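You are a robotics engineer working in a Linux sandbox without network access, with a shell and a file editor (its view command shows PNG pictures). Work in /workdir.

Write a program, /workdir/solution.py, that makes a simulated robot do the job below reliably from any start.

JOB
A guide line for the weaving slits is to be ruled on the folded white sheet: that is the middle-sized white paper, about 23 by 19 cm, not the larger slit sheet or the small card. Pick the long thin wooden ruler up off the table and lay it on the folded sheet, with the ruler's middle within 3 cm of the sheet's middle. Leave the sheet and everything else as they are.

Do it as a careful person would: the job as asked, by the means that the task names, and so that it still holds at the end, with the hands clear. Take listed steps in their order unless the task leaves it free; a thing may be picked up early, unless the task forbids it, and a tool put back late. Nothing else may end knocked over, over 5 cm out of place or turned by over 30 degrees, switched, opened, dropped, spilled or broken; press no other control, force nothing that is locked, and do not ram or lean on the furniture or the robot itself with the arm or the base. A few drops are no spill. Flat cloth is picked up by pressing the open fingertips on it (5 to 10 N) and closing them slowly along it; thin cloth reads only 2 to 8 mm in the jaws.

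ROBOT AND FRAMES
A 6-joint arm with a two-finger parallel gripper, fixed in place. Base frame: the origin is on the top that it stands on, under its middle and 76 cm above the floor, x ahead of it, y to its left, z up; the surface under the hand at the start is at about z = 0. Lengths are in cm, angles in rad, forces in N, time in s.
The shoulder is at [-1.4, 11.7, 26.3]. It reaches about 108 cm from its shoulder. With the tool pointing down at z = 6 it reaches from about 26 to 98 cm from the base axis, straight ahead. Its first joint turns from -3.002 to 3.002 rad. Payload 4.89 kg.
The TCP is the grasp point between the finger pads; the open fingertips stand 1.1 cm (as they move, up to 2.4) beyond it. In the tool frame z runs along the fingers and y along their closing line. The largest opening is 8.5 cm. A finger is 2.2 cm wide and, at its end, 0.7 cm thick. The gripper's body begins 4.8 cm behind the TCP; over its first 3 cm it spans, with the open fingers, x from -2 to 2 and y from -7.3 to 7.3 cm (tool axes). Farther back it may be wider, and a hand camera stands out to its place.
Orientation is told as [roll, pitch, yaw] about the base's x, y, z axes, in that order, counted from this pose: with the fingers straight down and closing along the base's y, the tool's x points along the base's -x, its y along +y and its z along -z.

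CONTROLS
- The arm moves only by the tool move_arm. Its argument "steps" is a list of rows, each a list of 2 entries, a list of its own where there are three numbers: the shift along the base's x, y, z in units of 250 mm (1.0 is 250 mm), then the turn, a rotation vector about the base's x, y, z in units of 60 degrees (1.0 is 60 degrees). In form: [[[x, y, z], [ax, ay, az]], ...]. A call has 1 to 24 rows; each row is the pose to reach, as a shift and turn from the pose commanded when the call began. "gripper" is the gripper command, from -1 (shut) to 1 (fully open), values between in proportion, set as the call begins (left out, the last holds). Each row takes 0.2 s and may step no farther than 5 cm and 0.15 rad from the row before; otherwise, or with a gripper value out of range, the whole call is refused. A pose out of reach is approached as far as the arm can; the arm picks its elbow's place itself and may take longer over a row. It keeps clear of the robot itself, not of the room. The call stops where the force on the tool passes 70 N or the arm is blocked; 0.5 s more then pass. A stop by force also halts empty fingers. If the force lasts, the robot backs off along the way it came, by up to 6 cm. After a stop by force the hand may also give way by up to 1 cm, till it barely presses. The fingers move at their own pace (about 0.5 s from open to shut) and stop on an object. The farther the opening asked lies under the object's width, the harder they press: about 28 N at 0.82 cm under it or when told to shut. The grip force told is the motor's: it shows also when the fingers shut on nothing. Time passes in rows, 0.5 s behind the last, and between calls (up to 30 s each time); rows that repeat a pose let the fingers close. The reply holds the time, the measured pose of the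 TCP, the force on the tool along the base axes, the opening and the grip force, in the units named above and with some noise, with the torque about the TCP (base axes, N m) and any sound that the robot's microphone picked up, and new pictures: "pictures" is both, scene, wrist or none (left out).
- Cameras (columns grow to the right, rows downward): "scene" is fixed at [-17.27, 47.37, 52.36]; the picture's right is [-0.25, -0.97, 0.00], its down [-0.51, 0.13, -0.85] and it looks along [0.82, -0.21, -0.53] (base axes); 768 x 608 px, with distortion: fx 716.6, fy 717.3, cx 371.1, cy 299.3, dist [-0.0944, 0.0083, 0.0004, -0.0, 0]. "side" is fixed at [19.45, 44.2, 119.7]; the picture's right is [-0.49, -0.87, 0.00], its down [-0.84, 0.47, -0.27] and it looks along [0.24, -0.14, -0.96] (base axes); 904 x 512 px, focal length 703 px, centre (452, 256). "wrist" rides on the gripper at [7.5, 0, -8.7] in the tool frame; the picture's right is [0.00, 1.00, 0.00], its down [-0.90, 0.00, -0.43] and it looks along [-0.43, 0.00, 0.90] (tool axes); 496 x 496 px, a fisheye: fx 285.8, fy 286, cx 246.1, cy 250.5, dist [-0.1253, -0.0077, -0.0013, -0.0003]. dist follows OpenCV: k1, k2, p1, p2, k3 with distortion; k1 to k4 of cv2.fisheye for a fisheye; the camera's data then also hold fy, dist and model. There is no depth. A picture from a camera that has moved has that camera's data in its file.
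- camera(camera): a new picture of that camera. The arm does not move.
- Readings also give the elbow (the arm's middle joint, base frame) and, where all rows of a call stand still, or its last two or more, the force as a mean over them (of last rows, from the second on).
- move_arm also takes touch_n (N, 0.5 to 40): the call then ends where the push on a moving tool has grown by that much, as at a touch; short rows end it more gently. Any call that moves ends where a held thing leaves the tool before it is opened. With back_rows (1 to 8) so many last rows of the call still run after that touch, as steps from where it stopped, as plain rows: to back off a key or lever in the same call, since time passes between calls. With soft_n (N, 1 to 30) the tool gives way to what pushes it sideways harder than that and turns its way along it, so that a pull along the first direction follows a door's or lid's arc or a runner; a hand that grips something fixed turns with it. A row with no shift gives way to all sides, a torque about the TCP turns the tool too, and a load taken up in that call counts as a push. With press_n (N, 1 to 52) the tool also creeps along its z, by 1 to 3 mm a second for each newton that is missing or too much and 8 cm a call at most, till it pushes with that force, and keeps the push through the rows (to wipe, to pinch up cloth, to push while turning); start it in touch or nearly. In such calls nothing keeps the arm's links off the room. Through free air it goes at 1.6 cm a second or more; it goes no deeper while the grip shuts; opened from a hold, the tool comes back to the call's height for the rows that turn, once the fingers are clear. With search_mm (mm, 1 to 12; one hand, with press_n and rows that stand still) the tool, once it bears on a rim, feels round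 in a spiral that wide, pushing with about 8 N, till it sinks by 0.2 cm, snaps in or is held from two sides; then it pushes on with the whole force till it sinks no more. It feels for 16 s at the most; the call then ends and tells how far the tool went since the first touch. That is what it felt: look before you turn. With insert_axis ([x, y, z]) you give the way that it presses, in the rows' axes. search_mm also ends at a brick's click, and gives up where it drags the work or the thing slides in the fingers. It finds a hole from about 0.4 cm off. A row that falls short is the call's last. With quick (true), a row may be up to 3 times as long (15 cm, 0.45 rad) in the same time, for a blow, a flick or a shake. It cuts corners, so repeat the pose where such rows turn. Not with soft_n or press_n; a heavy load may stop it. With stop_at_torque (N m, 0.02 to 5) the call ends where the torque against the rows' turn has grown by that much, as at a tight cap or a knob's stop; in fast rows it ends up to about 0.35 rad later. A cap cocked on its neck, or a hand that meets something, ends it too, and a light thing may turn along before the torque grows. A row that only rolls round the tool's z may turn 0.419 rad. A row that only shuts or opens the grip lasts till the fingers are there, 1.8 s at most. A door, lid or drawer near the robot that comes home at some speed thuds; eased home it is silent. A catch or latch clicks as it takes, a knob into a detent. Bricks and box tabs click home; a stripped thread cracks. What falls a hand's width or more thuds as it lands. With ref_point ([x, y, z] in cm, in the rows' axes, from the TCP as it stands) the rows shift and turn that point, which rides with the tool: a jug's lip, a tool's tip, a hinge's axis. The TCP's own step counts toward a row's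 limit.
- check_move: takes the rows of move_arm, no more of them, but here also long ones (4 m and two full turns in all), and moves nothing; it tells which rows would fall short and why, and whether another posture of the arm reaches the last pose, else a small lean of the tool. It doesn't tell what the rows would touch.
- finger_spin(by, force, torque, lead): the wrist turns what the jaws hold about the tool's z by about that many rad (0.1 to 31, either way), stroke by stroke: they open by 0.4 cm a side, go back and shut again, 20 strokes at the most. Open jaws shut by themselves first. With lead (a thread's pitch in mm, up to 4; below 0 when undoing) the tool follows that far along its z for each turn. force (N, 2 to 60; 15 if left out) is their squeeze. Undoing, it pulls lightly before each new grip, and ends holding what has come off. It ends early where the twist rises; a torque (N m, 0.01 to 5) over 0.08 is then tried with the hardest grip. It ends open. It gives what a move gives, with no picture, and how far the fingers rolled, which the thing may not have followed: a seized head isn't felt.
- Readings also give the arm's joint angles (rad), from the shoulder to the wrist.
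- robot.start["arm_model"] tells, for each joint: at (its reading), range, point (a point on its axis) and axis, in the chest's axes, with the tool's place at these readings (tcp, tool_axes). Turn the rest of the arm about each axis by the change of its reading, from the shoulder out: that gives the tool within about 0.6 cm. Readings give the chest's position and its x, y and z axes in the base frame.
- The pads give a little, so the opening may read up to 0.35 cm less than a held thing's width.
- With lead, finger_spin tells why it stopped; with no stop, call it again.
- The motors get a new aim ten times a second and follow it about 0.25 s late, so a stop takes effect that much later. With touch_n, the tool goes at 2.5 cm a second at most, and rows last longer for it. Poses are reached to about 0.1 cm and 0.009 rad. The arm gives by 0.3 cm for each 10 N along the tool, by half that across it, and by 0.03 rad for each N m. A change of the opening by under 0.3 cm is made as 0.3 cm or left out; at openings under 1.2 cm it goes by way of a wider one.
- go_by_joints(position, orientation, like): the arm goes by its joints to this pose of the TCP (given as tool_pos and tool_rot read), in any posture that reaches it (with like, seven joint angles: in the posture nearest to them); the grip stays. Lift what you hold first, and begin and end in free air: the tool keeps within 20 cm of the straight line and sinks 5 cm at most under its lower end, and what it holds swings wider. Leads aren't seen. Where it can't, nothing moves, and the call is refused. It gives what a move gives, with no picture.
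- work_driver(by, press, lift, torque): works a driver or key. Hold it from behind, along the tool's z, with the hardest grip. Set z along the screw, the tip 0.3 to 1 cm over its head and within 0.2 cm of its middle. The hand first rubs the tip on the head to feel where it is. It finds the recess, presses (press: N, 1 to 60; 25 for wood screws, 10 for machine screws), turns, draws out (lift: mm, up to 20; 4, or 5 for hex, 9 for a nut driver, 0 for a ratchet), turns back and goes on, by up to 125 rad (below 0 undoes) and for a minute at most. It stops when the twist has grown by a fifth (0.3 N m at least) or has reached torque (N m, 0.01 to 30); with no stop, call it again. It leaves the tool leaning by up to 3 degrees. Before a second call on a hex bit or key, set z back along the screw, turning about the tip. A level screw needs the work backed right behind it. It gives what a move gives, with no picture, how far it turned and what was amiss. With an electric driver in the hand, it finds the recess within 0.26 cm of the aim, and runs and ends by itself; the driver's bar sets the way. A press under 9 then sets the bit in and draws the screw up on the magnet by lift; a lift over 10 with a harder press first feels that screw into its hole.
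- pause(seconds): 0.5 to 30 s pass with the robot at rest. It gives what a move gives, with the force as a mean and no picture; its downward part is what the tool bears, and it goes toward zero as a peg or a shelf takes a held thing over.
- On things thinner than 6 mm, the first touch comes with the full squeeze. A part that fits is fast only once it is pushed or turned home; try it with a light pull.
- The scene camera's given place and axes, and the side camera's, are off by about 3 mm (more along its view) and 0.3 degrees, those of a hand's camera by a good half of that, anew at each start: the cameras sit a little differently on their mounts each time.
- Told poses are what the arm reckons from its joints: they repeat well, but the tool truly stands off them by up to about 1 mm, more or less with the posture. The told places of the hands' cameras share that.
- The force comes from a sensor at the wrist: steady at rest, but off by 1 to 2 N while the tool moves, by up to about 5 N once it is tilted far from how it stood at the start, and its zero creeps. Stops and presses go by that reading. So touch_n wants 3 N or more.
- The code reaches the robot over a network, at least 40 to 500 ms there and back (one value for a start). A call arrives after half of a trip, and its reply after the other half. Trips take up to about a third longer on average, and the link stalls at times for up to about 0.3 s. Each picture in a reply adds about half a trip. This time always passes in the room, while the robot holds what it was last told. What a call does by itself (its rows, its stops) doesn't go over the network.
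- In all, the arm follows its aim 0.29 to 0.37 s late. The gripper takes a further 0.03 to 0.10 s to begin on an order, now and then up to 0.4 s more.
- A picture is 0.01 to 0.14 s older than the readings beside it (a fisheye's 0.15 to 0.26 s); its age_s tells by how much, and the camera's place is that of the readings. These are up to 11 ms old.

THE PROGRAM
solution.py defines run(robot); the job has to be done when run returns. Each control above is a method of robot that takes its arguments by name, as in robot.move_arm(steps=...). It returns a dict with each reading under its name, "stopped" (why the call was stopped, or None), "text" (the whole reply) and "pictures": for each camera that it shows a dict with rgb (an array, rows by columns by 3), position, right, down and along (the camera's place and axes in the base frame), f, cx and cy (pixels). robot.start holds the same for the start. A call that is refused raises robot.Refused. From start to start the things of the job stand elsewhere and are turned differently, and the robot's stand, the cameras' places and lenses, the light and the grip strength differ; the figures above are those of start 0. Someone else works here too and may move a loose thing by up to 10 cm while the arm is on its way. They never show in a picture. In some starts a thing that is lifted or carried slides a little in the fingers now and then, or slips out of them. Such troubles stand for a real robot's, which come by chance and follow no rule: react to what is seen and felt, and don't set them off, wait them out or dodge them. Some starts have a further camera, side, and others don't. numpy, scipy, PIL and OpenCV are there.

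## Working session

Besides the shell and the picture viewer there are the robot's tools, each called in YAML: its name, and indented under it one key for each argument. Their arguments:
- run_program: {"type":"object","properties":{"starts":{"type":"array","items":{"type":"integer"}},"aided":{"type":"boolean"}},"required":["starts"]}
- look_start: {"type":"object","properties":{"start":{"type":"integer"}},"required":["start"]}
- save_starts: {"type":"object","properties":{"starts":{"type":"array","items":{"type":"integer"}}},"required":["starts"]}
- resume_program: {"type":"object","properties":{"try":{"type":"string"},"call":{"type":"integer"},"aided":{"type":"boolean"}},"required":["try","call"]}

Start 0 reads:
time_s: 0.0
tool_pos: [47.45, 42.13, 18.88]
tool_rot: [0.0, -0.002, 0.0]
ft_force: [0.0, 0.0, 0.0]
ft_torque: [0.0, 0.0, 0.0]
grip_width: 8.51
gripper_force: 0.1
joint angles: [0.565, 0.377, 0.0, 1.813, 2.19, 1.571, 0.565]
elbow: [18.8, 9.01, 65.79]
chest position: [-0.01, 0.0, 26.31]
chest axes: [[1.0, 0.0, 0.0], [0.0, 1.0, 0.0], [0.0, 0.0, 1.0]]
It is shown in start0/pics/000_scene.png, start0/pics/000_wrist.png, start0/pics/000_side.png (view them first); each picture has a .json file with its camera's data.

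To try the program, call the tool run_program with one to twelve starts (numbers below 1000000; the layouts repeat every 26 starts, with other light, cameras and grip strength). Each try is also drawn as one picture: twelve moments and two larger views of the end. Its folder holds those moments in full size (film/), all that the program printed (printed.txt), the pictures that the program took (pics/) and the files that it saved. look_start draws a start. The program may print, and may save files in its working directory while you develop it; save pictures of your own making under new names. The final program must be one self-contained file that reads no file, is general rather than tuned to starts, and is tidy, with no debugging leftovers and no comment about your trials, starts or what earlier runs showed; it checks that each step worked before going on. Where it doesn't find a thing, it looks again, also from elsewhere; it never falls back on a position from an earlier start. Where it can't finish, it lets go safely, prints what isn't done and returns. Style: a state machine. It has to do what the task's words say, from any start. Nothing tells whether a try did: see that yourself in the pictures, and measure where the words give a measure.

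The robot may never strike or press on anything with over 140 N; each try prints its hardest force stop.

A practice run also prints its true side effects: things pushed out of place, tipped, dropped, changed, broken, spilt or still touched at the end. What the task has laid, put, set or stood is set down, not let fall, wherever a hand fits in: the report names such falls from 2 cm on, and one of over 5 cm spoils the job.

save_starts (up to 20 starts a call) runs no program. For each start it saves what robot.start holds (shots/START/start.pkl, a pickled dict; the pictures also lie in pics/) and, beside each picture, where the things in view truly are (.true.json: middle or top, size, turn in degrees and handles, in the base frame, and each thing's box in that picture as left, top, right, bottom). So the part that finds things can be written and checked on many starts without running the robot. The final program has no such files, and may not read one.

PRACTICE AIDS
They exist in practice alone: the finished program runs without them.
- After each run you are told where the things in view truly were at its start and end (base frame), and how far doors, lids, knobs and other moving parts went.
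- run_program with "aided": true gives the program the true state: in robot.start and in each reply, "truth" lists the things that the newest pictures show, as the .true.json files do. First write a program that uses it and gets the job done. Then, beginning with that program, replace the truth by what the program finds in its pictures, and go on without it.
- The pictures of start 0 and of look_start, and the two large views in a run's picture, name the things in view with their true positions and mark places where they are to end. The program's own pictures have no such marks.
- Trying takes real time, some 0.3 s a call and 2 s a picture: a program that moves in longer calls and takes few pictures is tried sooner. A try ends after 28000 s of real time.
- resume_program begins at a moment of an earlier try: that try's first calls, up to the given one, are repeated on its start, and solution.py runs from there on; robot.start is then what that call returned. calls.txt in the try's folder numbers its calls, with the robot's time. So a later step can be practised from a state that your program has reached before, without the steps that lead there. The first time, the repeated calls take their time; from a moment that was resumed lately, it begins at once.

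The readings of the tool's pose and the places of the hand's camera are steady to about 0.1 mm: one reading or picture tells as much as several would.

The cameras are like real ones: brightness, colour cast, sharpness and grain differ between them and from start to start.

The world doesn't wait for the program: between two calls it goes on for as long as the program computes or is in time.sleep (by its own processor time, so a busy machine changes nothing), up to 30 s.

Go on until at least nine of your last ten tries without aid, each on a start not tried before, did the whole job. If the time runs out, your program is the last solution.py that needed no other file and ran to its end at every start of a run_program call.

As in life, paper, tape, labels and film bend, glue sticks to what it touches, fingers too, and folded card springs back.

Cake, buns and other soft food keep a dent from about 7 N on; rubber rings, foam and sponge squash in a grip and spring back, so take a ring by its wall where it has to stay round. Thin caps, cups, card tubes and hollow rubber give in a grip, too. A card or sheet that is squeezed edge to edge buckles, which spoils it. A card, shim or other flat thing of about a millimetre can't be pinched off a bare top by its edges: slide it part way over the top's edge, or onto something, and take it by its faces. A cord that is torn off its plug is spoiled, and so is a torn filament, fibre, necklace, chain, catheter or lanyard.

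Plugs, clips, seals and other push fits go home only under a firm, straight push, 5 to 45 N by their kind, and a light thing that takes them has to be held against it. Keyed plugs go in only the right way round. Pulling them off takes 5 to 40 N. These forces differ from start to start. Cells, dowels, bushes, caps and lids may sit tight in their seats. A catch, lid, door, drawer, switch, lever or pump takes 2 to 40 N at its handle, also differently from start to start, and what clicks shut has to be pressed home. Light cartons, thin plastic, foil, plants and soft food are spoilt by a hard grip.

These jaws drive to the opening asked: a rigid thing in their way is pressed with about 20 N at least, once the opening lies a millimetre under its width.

```bash
cd /workdir; ls -laR . | head -50; cat start0/pics/*.json
```

```text
.:
total 16
drwxr-xr-x  4 agent agent 4096 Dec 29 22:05 .
drwxr-xr-x 22 root  root  4096 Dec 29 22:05 ..
drwxr-xr-x  2 agent agent 4096 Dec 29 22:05 pics
drwxr-xr-x  3 agent agent 4096 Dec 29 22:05 start0

./pics:
total 8
drwxr-xr-x 2 agent agent 4096 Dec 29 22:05 .
drwxr-xr-x 4 agent agent 4096 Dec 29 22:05 ..

./start0:
total 12
drwxr-xr-x 3 agent agent 4096 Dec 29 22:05 .
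drwxr-xr-x 4 agent agent 4096 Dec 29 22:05 ..
drwxr-xr-x 2 agent agent 4096 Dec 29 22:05 pics

./start0/pics:
total 1744
drwxr-xr-x 2 agent agent   4096 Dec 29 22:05 .
drwxr-xr-x 3 agent agent   4096 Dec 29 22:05 ..
-rw-r--r-- 1 agent agent    273 Jan  1  1970 000_scene.json
-rw-r--r-- 1 agent agent 742617 Jan  1  1970 000_scene.png
-rw-r--r-- 1 agent agent    195 Jan  1  1970 000_side.json
-rw-r--r-- 1 agent agent 650503 Jan  1  1970 000_side.png
-rw-r--r-- 1 agent agent    270 Jan  1  1970 000_wrist.json
-rw-r--r-- 1 agent agent 365244 Jan  1  1970 000_wrist.png
{"position": [-17.27, 47.37, 52.36], "right": [-0.2494, -0.9684, 0.0], "down": [-0.5149, 0.1326, -0.8469], "along": [0.8202, -0.2112, -0.5317], "f": 716.6, "cx": 371.1, "cy": 299.3, "fy": 717.3, "dist": [-0.0944, 0.0083, 0.0004, -0.0, 0], "model": "radial", "age_s": 0.035}{"position": [19.45, 44.2, 119.7], "right": [-0.4934, -0.8698, 0.0], "down": [-0.8363, 0.4744, -0.2747], "along": [0.2389, -0.1355, -0.9615], "f": 703.4, "cx": 452.0, "cy": 256.0, "age_s": 0.047}{"position": [39.96, 42.11, 27.66], "right": [-0.0006, 1.0, 0.0009], "down": [0.9026, 0.0002, 0.4304], "along": [0.4304, 0.0012, -0.9026], "f": 285.8, "cx": 246.1, "cy": 250.5, "fy": 286.0, "dist": [-0.1253, -0.0077, -0.0013, -0.0003], "model": "fisheye", "age_s": 0.21}
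```

View /workdir/start0/pics/000_scene.png

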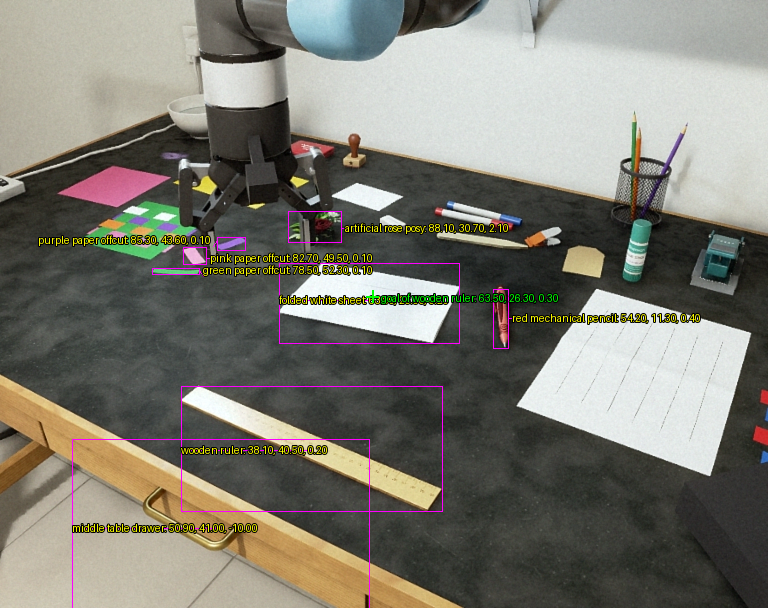

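View /workdir/start0/pics/000_wrist.png

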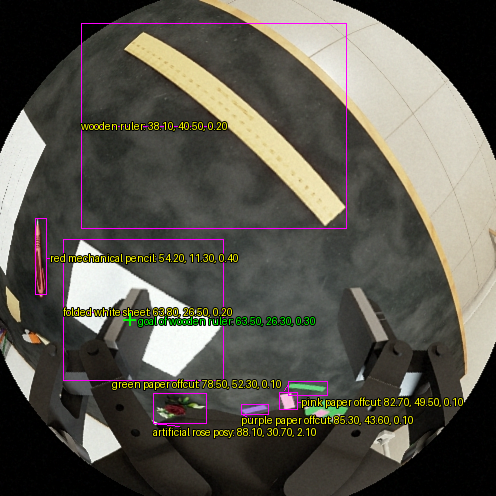

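View /workdir/start0/pics/000_side.png

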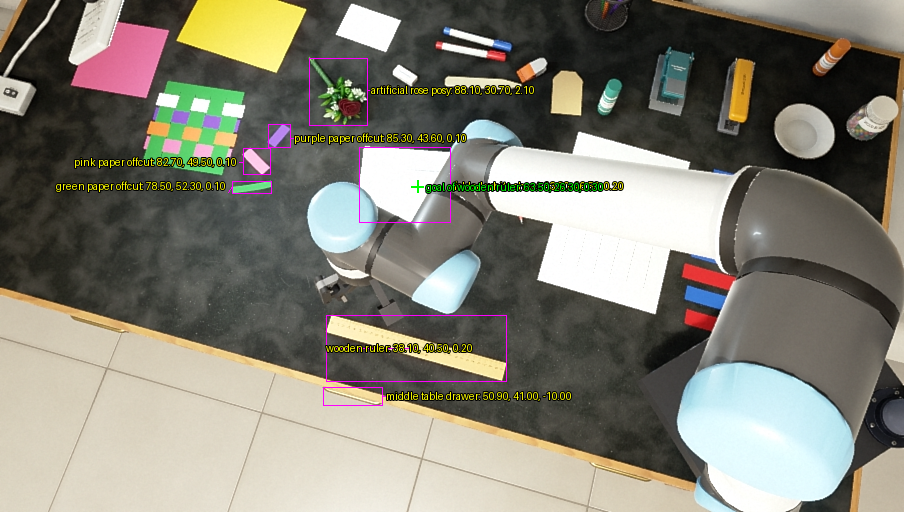

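save_starts:
  starts: [0,1,2,3,4,5,6,7,8,9,10,11,12,13,14,15,16,17,18,19]

```text
shots/0: start.pkl, pics/000_scene.true.json, pics/000_wrist.true.json, pics/000_side.true.json
shots/1: start.pkl, pics/000_scene.true.json, pics/000_wrist.true.json, pics/000_side.true.json
shots/2: start.pkl, pics/000_scene.true.json, pics/000_wrist.true.json, pics/000_side.true.json
shots/3: start.pkl, pics/000_scene.true.json, pics/000_wrist.true.json, pics/000_side.true.json
shots/4: start.pkl, pics/000_scene.true.json, pics/000_wrist.true.json, pics/000_side.true.json
shots/5: start.pkl, pics/000_scene.true.json, pics/000_wrist.true.json, pics/000_side.true.json
shots/6: start.pkl, pics/000_scene.true.json, pics/000_wrist.true.json, pics/000_side.true.json
shots/7: start.pkl, pics/000_scene.true.json, pics/000_wrist.true.json, pics/000_side.true.json
shots/8: start.pkl, pics/000_scene.true.json, pics/000_wrist.true.json, pics/000_side.true.json
shots/9: start.pkl, pics/000_scene.true.json, pics/000_wrist.true.json, pics/000_side.true.json
shots/10: start.pkl, pics/000_scene.true.json, pics/000_wrist.true.json, pics/000_side.true.json
shots/11: start.pkl, pics/000_scene.true.json, pics/000_wrist.true.json, pics/000_side.true.json
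start 12: the simulator could not run this start; take another
shots/13: start.pkl, pics/000_scene.true.json, pics/000_wrist.true.json, pics/000_side.true.json
shots/14: start.pkl, pics/000_scene.true.json, pics/000_wrist.true.json, pics/000_side.true.json
shots/15: start.pkl, pics/000_scene.true.json, pics/000_wrist.true.json, pics/000_side.true.json
shots/16: start.pkl, pics/000_scene.true.json, pics/000_wrist.true.json, pics/000_side.true.json
shots/17: start.pkl, pics/000_scene.true.json, pics/000_wrist.true.json, pics/000_side.true.json
shots/18: start.pkl, pics/000_scene.true.json, pics/000_wrist.true.json, pics/000_side.true.json
shots/19: start.pkl, pics/000_scene.true.json, pics/000_wrist.true.json, pics/000_side.true.json
```

```bash
cd /workdir; ls -R shots | head -40; python3 -V; python3 -c "import cv2, scipy, numpy; print(cv2.__version__, scipy.__version__, numpy.__version__)"; nproc
```

```text
shots:
0
1
10
11
13
14
15
16
17
18
19
2
3
4
5
6
7
8
9

shots/0:
pics
start.pkl

shots/0/pics:
000_scene.json
000_scene.png
000_scene.true.json
000_side.json
000_side.png
000_side.true.json
000_wrist.json
000_wrist.png
000_wrist.true.json

shots/1:
pics
start.pkl

Python 3.13.15
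4.12.0 1.16.1 2.3.5
2
```

save_starts:
  starts: [20,21,22,23,24,25,38]

```text
shots/20: start.pkl, pics/000_scene.true.json, pics/000_wrist.true.json, pics/000_side.true.json
shots/21: start.pkl, pics/000_scene.true.json, pics/000_wrist.true.json, pics/000_side.true.json
shots/22: start.pkl, pics/000_scene.true.json, pics/000_wrist.true.json, pics/000_side.true.json
shots/23: start.pkl, pics/000_scene.true.json, pics/000_wrist.true.json, pics/000_side.true.json
shots/24: start.pkl, pics/000_scene.true.json, pics/000_wrist.true.json, pics/000_side.true.json
shots/25: start.pkl, pics/000_scene.true.json, pics/000_wrist.true.json, pics/000_side.true.json
start 38: the simulator could not run this start; take another
```

```bash
cd /workdir; cat shots/0/pics/000_scene.true.json; echo; cat shots/0/pics/000_side.true.json; echo; python3 -c "
import pickle
d=pickle.load(open('shots/0/start.pkl','rb'))
for k,v in d.items():
    if k=='pictures':
        for c,p in v.items(): print(c,{a:(b if a!='rgb' else b.shape) for a,b in p.items()})
    else: print(k,repr(v))
"
```

```text
{"time_s": 0.0, "things": [{"name": "wooden ruler", "centre": [38.1, 40.5, 0.2], "size": [31.0, 3.0, 0.4], "yaw": -135.0, "tilt": 0, "foot_top_z": [0.0, 0.4], "box": [181, 386, 442, 511]}, {"name": "folded white sheet", "centre": [63.8, 26.5, 0.2], "corners": [[63.9, 13.5, 0.0], [75.5, 30.7, 0.0], [63.2, 39.1, 0.4], [51.5, 21.7, 0.4]], "top_z": 0.8, "own_corners": [[75.5, 30.7, 0.0], [63.9, 13.5, 0.0], [63.8, 13.5, 0.1], [75.3, 31.0, 0.1]], "lies_open": 0.52, "box": [279, 263, 459, 343]}, {"name": "middle table drawer", "centre": [50.9, 41.0, -10.0], "handles": [[37.5, 54.4, -8.5]], "moves": "slides", "axis": [-0.71, 0.71, 0.0], "now": 0.0, "shut_open": [0.0, 32.0], "box": [72, 439, 369, 622]}, {"name":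 "red mechanical pencil", "centre": [54.2, 11.3, 0.4], "size": [1.8, 1.2, 13.0], "yaw": 69.0, "tilt": 89, "foot_top_z": [-0.6, 1.4], "box": [493, 289, 508, 348]}, {"name": "green paper offcut", "centre": [78.5, 52.3, 0.1], "corners": [[77.9, 48.8, 0.2], [80.3, 55.4, 0.1], [79.2, 55.8, 0.1], [76.8, 49.2, 0.2]], "top_z": 0.2, "own_corners": [[79.2, 55.8, 0.1], [76.8, 49.2, 0.2], [77.9, 48.8, 0.2], [80.3, 55.4, 0.1]], "lies_open": 1.0, "box": [152, 268, 199, 274]}, {"name": "pink paper offcut", "centre": [82.7, 49.5, 0.1], "corners": [[85.6, 49.3, 0.1], [85.1, 51.1, 0.1], [79.8, 49.7, 0.1], [80.3, 47.8, 0.1]], "top_z": 0.1, "own_corners": [[85.1, 51.1, 0.1], [79.8, 49.7, 0.1], [80.3, 47.8, 0.1], [85.6, 49.3, 0.1]], "lies_open": 1.0, "box": [183, 247, 206, 264]}, {"name": "purple paper offcut", "centre": [85.3, 43.6, 0.1], "corners": [[87.1, 42.0, 0.2], [85.2, 46.0, 0.1], [83.6, 45.3, 0.1], [85.5, 41.2, 0.2]], "top_z": 0.2, "own_corners": [[83.6, 45.3, 0.1], [85.5, 41.2, 0.2], [87.1, 42.0, 0.2], [85.2, 46.0, 0.1]], "lies_open": 1.0, "box": [217, 237, 245, 250]}, {"name": "artificial rose posy", "centre": [88.1, 30.7, 2.1], "size": [14.3, 12.2, 4.4], "yaw": -135.0, "tilt": 0, "foot_top_z": [-0.2, 4.3], "box": [288, 211, 341, 242]}]}
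{"time_s": 0.0, "things": [{"name": "wooden ruler", "centre": [38.1, 40.5, 0.2], "size": [31.0, 3.0, 0.4], "yaw": -135.0, "tilt": 0, "foot_top_z": [0.0, 0.4], "box": [326, 315, 506, 381]}, {"name": "folded white sheet", "centre": [63.8, 26.5, 0.2], "corners": [[63.9, 13.5, 0.0], [75.5, 30.7, 0.0], [63.2, 39.1, 0.4], [51.5, 21.7, 0.4]], "top_z": 0.8, "own_corners": [[75.5, 30.7, 0.0], [63.9, 13.5, 0.0], [63.8, 13.5, 0.1], [75.3, 31.0, 0.1]], "lies_open": 0.52, "box": [359, 147, 450, 222]}, {"name": "middle table drawer", "centre": [50.9, 41.0, -10.0], "handles": [[37.5, 54.4, -8.5]], "moves": "slides", "axis": [-0.71, 0.71, 0.0], "now": 0.0, "shut_open": [0.0, 32.0], "box": [323, 387, 382, 405]}, {"name": "red mechanical pencil", "centre": [54.2, 11.3, 0.4], "size": [1.8, 1.2, 13.0], "yaw": 69.0, "tilt": 89, "foot_top_z": [-0.6, 1.4]}, {"name": "green paper offcut", "centre": [78.5, 52.3, 0.1], "corners": [[77.9, 48.8, 0.2], [80.3, 55.4, 0.1], [79.2, 55.8, 0.1], [76.8, 49.2, 0.2]], "top_z": 0.2, "own_corners": [[79.2, 55.8, 0.1], [76.8, 49.2, 0.2], [77.9, 48.8, 0.2], [80.3, 55.4, 0.1]], "lies_open": 1.0, "box": [232, 181, 271, 193]}, {"name": "pink paper offcut", "centre": [82.7, 49.5, 0.1], "corners": [[85.6, 49.3, 0.1], [85.1, 51.1, 0.1], [79.8, 49.7, 0.1], [80.3, 47.8, 0.1]], "top_z": 0.1, "own_corners": [[85.1, 51.1, 0.1], [79.8, 49.7, 0.1], [80.3, 47.8, 0.1], [85.6, 49.3, 0.1]], "lies_open": 1.0, "box": [243, 148, 270, 174]}, {"name": "purple paper offcut", "centre": [85.3, 43.6, 0.1], "corners": [[87.1, 42.0, 0.2], [85.2, 46.0, 0.1], [83.6, 45.3, 0.1], [85.5, 41.2, 0.2]], "top_z": 0.2, "own_corners": [[83.6, 45.3, 0.1], [85.5, 41.2, 0.2], [87.1, 42.0, 0.2], [85.2, 46.0, 0.1]], "lies_open": 1.0, "box": [268, 124, 290, 147]}, {"name": "artificial rose posy", "centre":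 [88.1, 30.7, 2.1], "size": [14.3, 12.2, 4.4], "yaw": -135.0, "tilt": 0, "foot_top_z": [-0.2, 4.3], "box": [309, 58, 367, 125]}]}
stopped None
text 'time_s: 0.0\ntool_pos: [47.45, 42.13, 18.88]\ntool_rot: [0.0, -0.002, 0.0]\nft_force: [0.0, 0.0, 0.0]\nft_torque: [0.0, 0.0, 0.0]\ngrip_width: 8.51\ngripper_force: 0.1\njoint angles: [0.565, 0.377, 0.0, 1.813, 2.19, 1.571, 0.565]\nelbow: [18.8, 9.01, 65.79]\nchest position: [-0.01, 0.0, 26.31]\nchest axes: [[1.0, 0.0, 0.0], [0.0, 1.0, 0.0], [0.0, 0.0, 1.0]]'
time_s 0.0
tool_pos [47.45, 42.13, 18.88]
tool_rot [0.0, -0.002, 0.0]
ft_force [0.0, 0.0, 0.0]
ft_torque [0.0, 0.0, 0.0]
grip_width 8.51
gripper_force 0.1
joint angles [0.565, 0.377, 0.0, 1.813, 2.19, 1.571, 0.565]
elbow [18.8, 9.01, 65.79]
chest position [-0.01, 0.0, 26.31]
chest axes [[1.0, 0.0, 0.0], [0.0, 1.0, 0.0], [0.0, 0.0, 1.0]]
scene {'position': array([-17.27,  47.37,  52.36]), 'right': array([-0.2494, -0.9684,  0.    ]), 'down': array([-0.5149,  0.1326, -0.8469]), 'along': array([ 0.8202, -0.2112, -0.5317]), 'f': 716.6, 'cx': 371.1, 'cy': 299.3, 'fy': 717.3, 'dist': array([-0.0944,  0.0083,  0.0004, -0.    ,  0.    ]), 'model': 'radial', 'age_s': 0.035, 'rgb': (608, 768, 3)}
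wrist {'position': array([39.96, 42.11, 27.66]), 'right': array([-6.e-04,  1.e+00,  9.e-04]), 'down': array([9.026e-01, 2.000e-04, 4.304e-01]), 'along': array([ 0.4304,  0.0012, -0.9026]), 'f': 285.8, 'cx': 246.1, 'cy': 250.5, 'fy': 286.0, 'dist': array([-0.1253, -0.0077, -0.0013, -0.0003]), 'model': 'fisheye', 'age_s': 0.21, 'rgb': (496, 496, 3)}
side {'position': array([ 19.45,  44.2 , 119.7 ]), 'right': array([-0.4934, -0.8698,  0.    ]), 'down': array([-0.8363,  0.4744, -0.2747]), 'along': array([ 0.2389, -0.1355, -0.9615]), 'f': 703.4, 'cx': 452.0, 'cy': 256.0, 'age_s': 0.047, 'rgb': (512, 904, 3)}
arm_model {'at': [0.56549, 0.37629, 0.0, 1.81322, 2.19056, 1.5708, 0.56496], 'range': [[-2.96706, 2.96706], [-1.65806, 1.95477], [0.0, 0.0], [0.03491, 2.86234], [-1.15192, 4.76475], [-2.96706, 2.96706], [-3.05433, 3.05433]], 'point': [[6.0, 0.0, 0.0], [-1.39, 11.65, 0.0], [-1.39, 11.65, 0.0], [18.81, 8.96, 39.53], [45.78, 26.07, 16.8], [38.97, 36.79, 16.8], [47.43, 42.15, 6.81]], 'axis': [[0.0, 0.0, 1.0], [-0.5358, 0.8444, 0.0], [0.0, 0.0, 0.0], [-0.5358, 0.8444, 0.0], [0.5358, -0.8444, 0.0], [-0.8444, -0.5358, -0.0012], [0.001, 0.0007, -1.0]], 'slides': [False, False, False, False, False, False, False], 'tcp': [47.44, 42.16, -7.39], 'tool_axes': [[-1.0, -0.0004, -0.001], [-0.0004, 1.0, 0.0007], [0.001, 0.0007, -1.0]]}
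```

```bash
cd /workdir; cat > summary.py <<'E'
import pickle,json,glob,os
import numpy as np
from PIL import Image, ImageDraw
ss=sorted(int(x) for x in os.listdir('shots'))
for s in ss:
    d=pickle.load(open(f'shots/{s}/start.pkl','rb'))
    th={}
    for f in glob.glob(f'shots/{s}/pics/*.true.json'):
        for t in json.load(open(f))['things']: th[t['name']]=t
    r=th.get('wooden ruler'); sh=th.get('folded white sheet')
    print(s,list(d['pictures']),d['tool_pos'],d['tool_rot'],'| ruler',r and (r['centre'],r['size'],r['yaw']),'| sheet',sh and (sh['centre'],sh['top_z'],sh['lies_open']))
    c=np.array(sh['corners']); print('     sides',np.round(np.linalg.norm(c-np.roll(c,1,0),axis=1),1),c[:,2], 'scene',d['pictures']['scene']['position'],[n for n in th if n not in('wooden ruler','folded white sheet')])
for cam in ['scene','side','wrist']:
  for part in range(0,len(ss),9):
    ims=[]
    for s in ss[part:part+9]:
        f=f'shots/{s}/pics/000_{cam}.png'
        if not os.path.exists(f): continue
        im=Image.open(f).convert('RGB'); im=im.resize((620,int(620*im.height/im.width)))
        ImageDraw.Draw(im).text((5,5),str(s),fill=(255,0,0),font_size=24); ims.append(im)
    h=max(i.height for i in ims)
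    M=Image.new('RGB',(620*3,h*3))
    for i,im in enumerate(ims): M.paste(im,((i%3)*620,(i//3)*h))
    M.save(f'pics/m_{cam}_{part//9}.png')
E
python3 summary.py
```

```text
0 ['scene', 'wrist', 'side'] [47.45, 42.13, 18.88] [0.0, -0.002, 0.0] | ruler ([38.1, 40.5, 0.2], [31.0, 3.0, 0.4], -135.0) | sheet ([63.8, 26.5, 0.2], 0.8, 0.52)
     sides [14.9 20.7 14.9 21. ] [0.  0.  0.4 0.4] scene [-17.27  47.37  52.36] ['middle table drawer', 'red mechanical pencil', 'green paper offcut', 'pink paper offcut', 'purple paper offcut', 'artificial rose posy']
1 ['scene', 'wrist', 'side'] [-8.54, 47.88, 27.73] [-0.002, 0.0, -0.002] | ruler ([4.2, 87.8, 0.2], [31.0, 3.0, 0.4], -90.0) | sheet ([26.4, 58.8, 0.2], 0.8, 0.52)
     sides [14.9 20.8 14.9 21. ] [0.  0.  0.4 0.4] scene [-39.02 122.55  56.79] ['middle table drawer']
2 ['scene', 'wrist', 'side'] [47.42, 37.28, 27.68] [-0.002, 0.0, 0.002] | ruler ([27.6, 33.9, 0.2], [31.0, 3.0, 0.4], -135.0) | sheet ([60.3, 22.9, 0.2], 0.8, 0.52)
     sides [14.8 20.7 14.9 21.1] [0.  0.  0.4 0.4] scene [ 67.62 -26.31  61.89] ['middle table drawer', 'green paper offcut', 'red mechanical pencil', 'pink paper offcut', 'pencil button', 'artificial rose posy', 'purple paper offcut']
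3 ['scene', 'wrist', 'side'] [42.94, 10.01, 20.35] [0.0, 0.002, -0.002] | ruler ([25.7, 35.5, 0.2], [31.0, 3.0, 0.4], -135.0) | sheet ([56.7, 19.4, 0.2], 0.8, 0.52)
     sides [15.  20.8 14.9 21. ] [0.  0.  0.4 0.4] scene [-20.77  55.23  55.44] ['red mechanical pencil', 'pencil button', 'slit weaving sheet', 'glue stick cap', 'bone folder', 'teal glue stick', 'gift tag', 'teal glue stick knob', 'orange clamp grip', 'orange paper clamp', 'middle table drawer', 'pen cap', 'eraser', 'red felt pen']
4 ['scene', 'wrist', 'side'] [35.73, 38.45, 24.81] [0.0, 0.0, 0.0] | ruler ([37.3, 50.6, 0.2], [31.0, 3.0, 0.4], -135.0) | sheet ([56.7, 19.4, 0.2], 0.8, 0.52)
     sides [15.  20.8 14.9 21. ] [0.  0.  0.4 0.4] scene [85.53  6.88 75.49] ['green paper offcut', 'red mechanical pencil']
5 ['scene', 'wrist', 'side'] [-20.35, 38.62, 24.75] [0.0, 0.002, 0.0] | ruler ([10.2, 56.5, 0.2], [31.0, 3.0, 0.4], -90.0) | sheet ([26.4, 58.8, 0.2], 0.8, 0.52)
     sides [14.9 20.7 15.  21. ] [0.  0.  0.4 0.4] scene [35.46 12.33 67.9 ] []
6 ['scene', 'wrist', 'side'] [16.71, 44.48, 23.45] [0.0, 0.0, 0.0] | ruler ([12.4, 49.6, 0.2], [31.0, 3.0, 0.4], -90.0) | sheet ([26.4, 53.8, 0.2], 0.8, 0.52)
     sides [14.9 20.8 14.9 21. ] [0.  0.  0.4 0.4] scene [-14.38  77.78  69.88] ['red mechanical pencil', 'pencil button', 'middle table drawer', 'slit weaving sheet', 'bone folder', 'artificial rose posy', 'eraser', 'glue stick cap', 'teal glue stick', 'orange clamp grip', 'gift tag', 'green paper offcut']
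7 ['scene', 'wrist', 'side'] [33.63, 53.85, 29.37] [0.002, 0.0, 0.0] | ruler ([-0.4, 41.6, 0.2], [31.0, 3.0, 0.4], -90.0) | sheet ([26.4, 53.8, 0.2], 0.8, 0.52)
     sides [14.9 20.8 14.9 21. ] [0.  0.  0.4 0.4] scene [-37.72  46.83  69.37] ['pencil button', 'artificial rose posy', 'eraser', 'red mechanical pencil', 'bone folder', 'red felt pen', 'pen cap', 'orange clamp grip', 'blue felt pen', 'orange paper clamp', 'purple paper offcut', 'glue stick cap', 'white card']
8 ['scene', 'wrist', 'side'] [29.77, 33.59, 22.04] [0.002, 0.002, -0.003] | ruler ([11.1, 80.0, 0.2], [31.0, 3.0, 0.4], -90.0) | sheet ([26.4, 58.8, 0.2], 0.8, 0.52)
     sides [14.9 20.8 14.9 21. ] [0.  0.  0.4 0.4] scene [-38.18  81.12  70.84] ['red mechanical pencil', 'slit weaving sheet', 'pencil button', 'glue stick cap', 'teal glue stick', 'teal glue stick knob', 'gift tag', 'orange clamp grip', 'orange paper clamp', 'bone folder', 'punch lever', 'pen cap', 'hole punch']
9 ['scene', 'wrist', 'side'] [38.44, 40.77, 21.87] [0.0, 0.0, 0.0] | ruler ([2.3, 67.9, 0.2], [31.0, 3.0, 0.4], -90.0) | sheet ([26.4, 58.8, 0.2], 0.8, 0.52)
     sides [14.9 20.8 14.9 21. ] [0.  0.  0.4 0.4] scene [-37.74  77.85  67.34] ['pencil button', 'glue stick cap', 'red mechanical pencil', 'teal glue stick', 'gift tag', 'orange clamp grip', 'bone folder', 'teal glue stick knob', 'orange paper clamp', 'pen cap', 'slit weaving sheet', 'red felt pen', 'orange colouring pencil']
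10 ['scene', 'wrist', 'side'] [-20.9, 42.9, 18.52] [0.0, 0.0, 0.0] | ruler ([7.7, 40.2, 0.2], [31.0, 3.0, 0.4], -90.0) | sheet ([26.4, 58.8, 0.2], 0.8, 0.52)
     sides [14.9 20.7 15.  21. ] [0.  0.  0.4 0.4] scene [23.37 -6.33 78.9 ] ['middle table drawer']
11 ['scene', 'wrist', 'side'] [31.81, -40.29, 27.19] [0.0, 0.0, 0.0] | ruler ([46.7, -36.8, 0.2], [31.0, 3.0, 0.4], 135.0) | sheet ([30.0, -67.3, 0.2], 0.8, 0.52)
     sides [15.  20.8 14.9 21. ] [0.  0.  0.4 0.4] scene [ 90.82 -75.61  50.84] ['red mechanical pencil', 'slit weaving sheet', 'pencil button', 'middle table drawer']
13 ['scene', 'wrist', 'side'] [34.13, 32.47, 21.33] [0.0, 0.0, 0.0] | ruler ([1.3, 49.3, 0.2], [31.0, 3.0, 0.4], -90.0) | sheet ([26.4, 63.8, 0.2], 0.8, 0.52)
     sides [14.9 20.8 14.9 21. ] [0.  0.  0.4 0.4] scene [-9.76 81.11 75.51] ['glue stick cap', 'slit weaving sheet', 'teal glue stick', 'red mechanical pencil', 'pencil button', 'teal glue stick knob', 'gift tag', 'punch lever', 'orange clamp grip', 'orange paper clamp', 'hole punch', 'bone folder', 'red paper strip', 'orange colouring pencil']
14 ['scene', 'wrist', 'side'] [42.19, 29.79, 21.6] [0.0, 0.002, 0.002] | ruler ([26.7, 37.3, 0.2], [31.0, 3.0, 0.4], -135.0) | sheet ([60.3, 22.9, 0.2], 0.8, 0.52)
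     sides [14.8 20.7 14.9 21.1] [0.  0.  0.4 0.4] scene [61.71 57.83 76.15] ['red mechanical pencil', 'pencil button', 'slit weaving sheet', 'green paper offcut', 'artificial rose posy']
15 ['scene', 'wrist', 'side'] [36.42, 35.55, 19.43] [0.0, 0.0, 0.0] | ruler ([14.6, 47.1, 0.2], [31.0, 3.0, 0.4], -90.0) | sheet ([26.4, 53.8, 0.2], 0.8, 0.52)
     sides [14.9 20.8 14.9 21. ] [0.  0.  0.4 0.4] scene [58.18 88.89 55.98] ['pencil button', 'red mechanical pencil', 'glue stick cap', 'teal glue stick', 'gift tag', 'orange clamp grip', 'bone folder', 'teal glue stick knob', 'orange paper clamp', 'slit weaving sheet', 'pen cap', 'red felt pen', 'blue felt pen']
16 ['scene', 'wrist', 'side'] [50.15, 25.07, 27.75] [0.0, 0.0, 0.002] | ruler ([11.5, 57.7, 0.2], [31.0, 3.0, 0.4], -90.0) | sheet ([26.4, 58.8, 0.2], 0.8, 0.52)
     sides [14.9 20.7 15.  21. ] [0.  0.  0.4 0.4] scene [-21.41  71.52  75.83] ['glue stick cap', 'teal glue stick', 'punch lever', 'teal glue stick knob', 'orange colouring pencil', 'hole punch', 'purple colouring pencil', 'gift tag', 'green colouring pencil', 'stapler top', 'pen pot', 'orange clamp grip', 'orange paper clamp', 'slit weaving sheet']
17 ['scene', 'wrist', 'side'] [-21.18, 54.9, 26.79] [0.0, 0.0, 0.0] | ruler ([11.7, 82.5, 0.2], [31.0, 3.0, 0.4], -90.0) | sheet ([26.4, 58.8, 0.2], 0.8, 0.52)
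     sides [14.9 20.7 15.  21. ] [0.  0.  0.4 0.4] scene [-80.88 119.62  78.52] []
18 ['scene', 'wrist', 'side'] [16.56, 50.96, 18.93] [0.0, 0.0, 0.0] | ruler ([5.2, 72.3, 0.2], [31.0, 3.0, 0.4], -90.0) | sheet ([26.4, 58.8, 0.2], 0.8, 0.52)
     sides [14.9 20.8 14.9 21. ] [0.  0.  0.4 0.4] scene [-30.97  99.84  65.27] ['red mechanical pencil', 'pencil button', 'middle table drawer', 'slit weaving sheet', 'artificial rose posy', 'bone folder', 'eraser', 'green paper offcut', 'purple paper offcut', 'glue stick cap', 'pink paper offcut', 'orange clamp grip', 'gift tag', 'orange paper clamp']
19 ['scene', 'wrist', 'side'] [49.31, 22.8, 23.89] [0.0, 0.002, 0.0] | ruler ([52.1, 59.5, 0.2], [31.0, 3.0, 0.4], -135.0) | sheet ([60.3, 22.9, 0.2], 0.8, 0.52)
     sides [14.9 20.8 14.9 21.1] [0.  0.  0.4 0.4] scene [-15.43  64.96  55.14] ['red mechanical pencil', 'middle table drawer', 'slit weaving sheet', 'bone folder', 'artificial rose posy', 'eraser', 'glue stick cap', 'orange clamp grip', 'green paper offcut', 'gift tag', 'purple paper offcut', 'orange paper clamp', 'teal glue stick', 'pen cap']
20 ['scene', 'wrist', 'side'] [16.55, 46.35, 27.75] [0.0, 0.0, 0.0] | ruler ([6.6, 50.5, 0.2], [31.0, 3.0, 0.4], -90.0) | sheet ([26.4, 53.8, 0.2], 0.8, 0.52)
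     sides [14.9 20.8 14.9 21. ] [0.  0.  0.4 0.4] scene [ 42.2  100.91  49.44] ['red mechanical pencil', 'pencil button', 'slit weaving sheet', 'artificial rose posy', 'bone folder', 'eraser']
21 ['scene', 'wrist', 'side'] [41.54, 39.61, 18.54] [0.0, 0.0, 0.0] | ruler ([1.6, 44.5, 0.2], [31.0, 3.0, 0.4], -90.0) | sheet ([26.4, 58.8, 0.2], 0.8, 0.52)
     sides [14.9 20.8 14.9 21. ] [0.  0.  0.4 0.4] scene [-33.63  38.78  72.19] ['glue stick cap', 'pencil button', 'teal glue stick', 'red mechanical pencil', 'gift tag', 'orange clamp grip', 'teal glue stick knob', 'orange paper clamp', 'bone folder', 'pen cap', 'slit weaving sheet', 'red felt pen', 'orange colouring pencil']
22 ['scene', 'wrist', 'side'] [11.41, 54.8, 25.4] [0.0, 0.0, 0.0] | ruler ([9.8, 41.9, 0.2], [31.0, 3.0, 0.4], -90.0) | sheet ([26.4, 58.8, 0.2], 0.8, 0.52)
     sides [14.9 20.8 14.9 21. ] [0.  0.  0.4 0.4] scene [ 67.06 113.4   71.93] ['red mechanical pencil', 'pencil button', 'green paper offcut', 'artificial rose posy', 'pink paper offcut', 'purple paper offcut']
23 ['scene', 'wrist', 'side'] [32.9, 46.57, 27.35] [0.0, 0.002, 0.0] | ruler ([-0.1, 48.7, 0.2], [31.0, 3.0, 0.4], -90.0) | sheet ([26.4, 53.8, 0.2], 0.8, 0.52)
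     sides [14.9 20.8 14.9 21. ] [0.  0.  0.4 0.4] scene [-47.9   32.57  56.2 ] ['pencil button', 'red mechanical pencil', 'bone folder', 'eraser', 'glue stick cap', 'orange clamp grip', 'pen cap', 'red felt pen', 'orange paper clamp', 'artificial rose posy', 'gift tag', 'teal glue stick', 'blue felt pen']
24 ['scene', 'wrist', 'side'] [-20.87, 45.9, 23.42] [-0.002, 0.0, 0.0] | ruler ([-0.4, 49.3, 0.2], [31.0, 3.0, 0.4], -90.0) | sheet ([26.4, 38.8, 0.2], 0.8, 0.52)
     sides [14.9 20.7 15.  21. ] [0.  0.  0.4 0.4] scene [ 7.02 84.16 77.63] ['middle table drawer']
25 ['scene', 'wrist', 'side'] [44.49, 23.9, 20.0] [0.0, 0.0, 0.0] | ruler ([10.5, 60.5, 0.2], [31.0, 3.0, 0.4], -90.0) | sheet ([26.4, 63.8, 0.2], 0.8, 0.52)
     sides [14.9 20.8 14.9 21. ] [0.  0.  0.4 0.4] scene [ -0.47 113.27  54.77] ['glue stick cap', 'teal glue stick', 'punch lever', 'teal glue stick knob', 'hole punch', 'slit weaving sheet', 'stapler top', 'stapler', 'gift tag', 'orange colouring pencil', 'red paper strip', 'blue paper strip']
```

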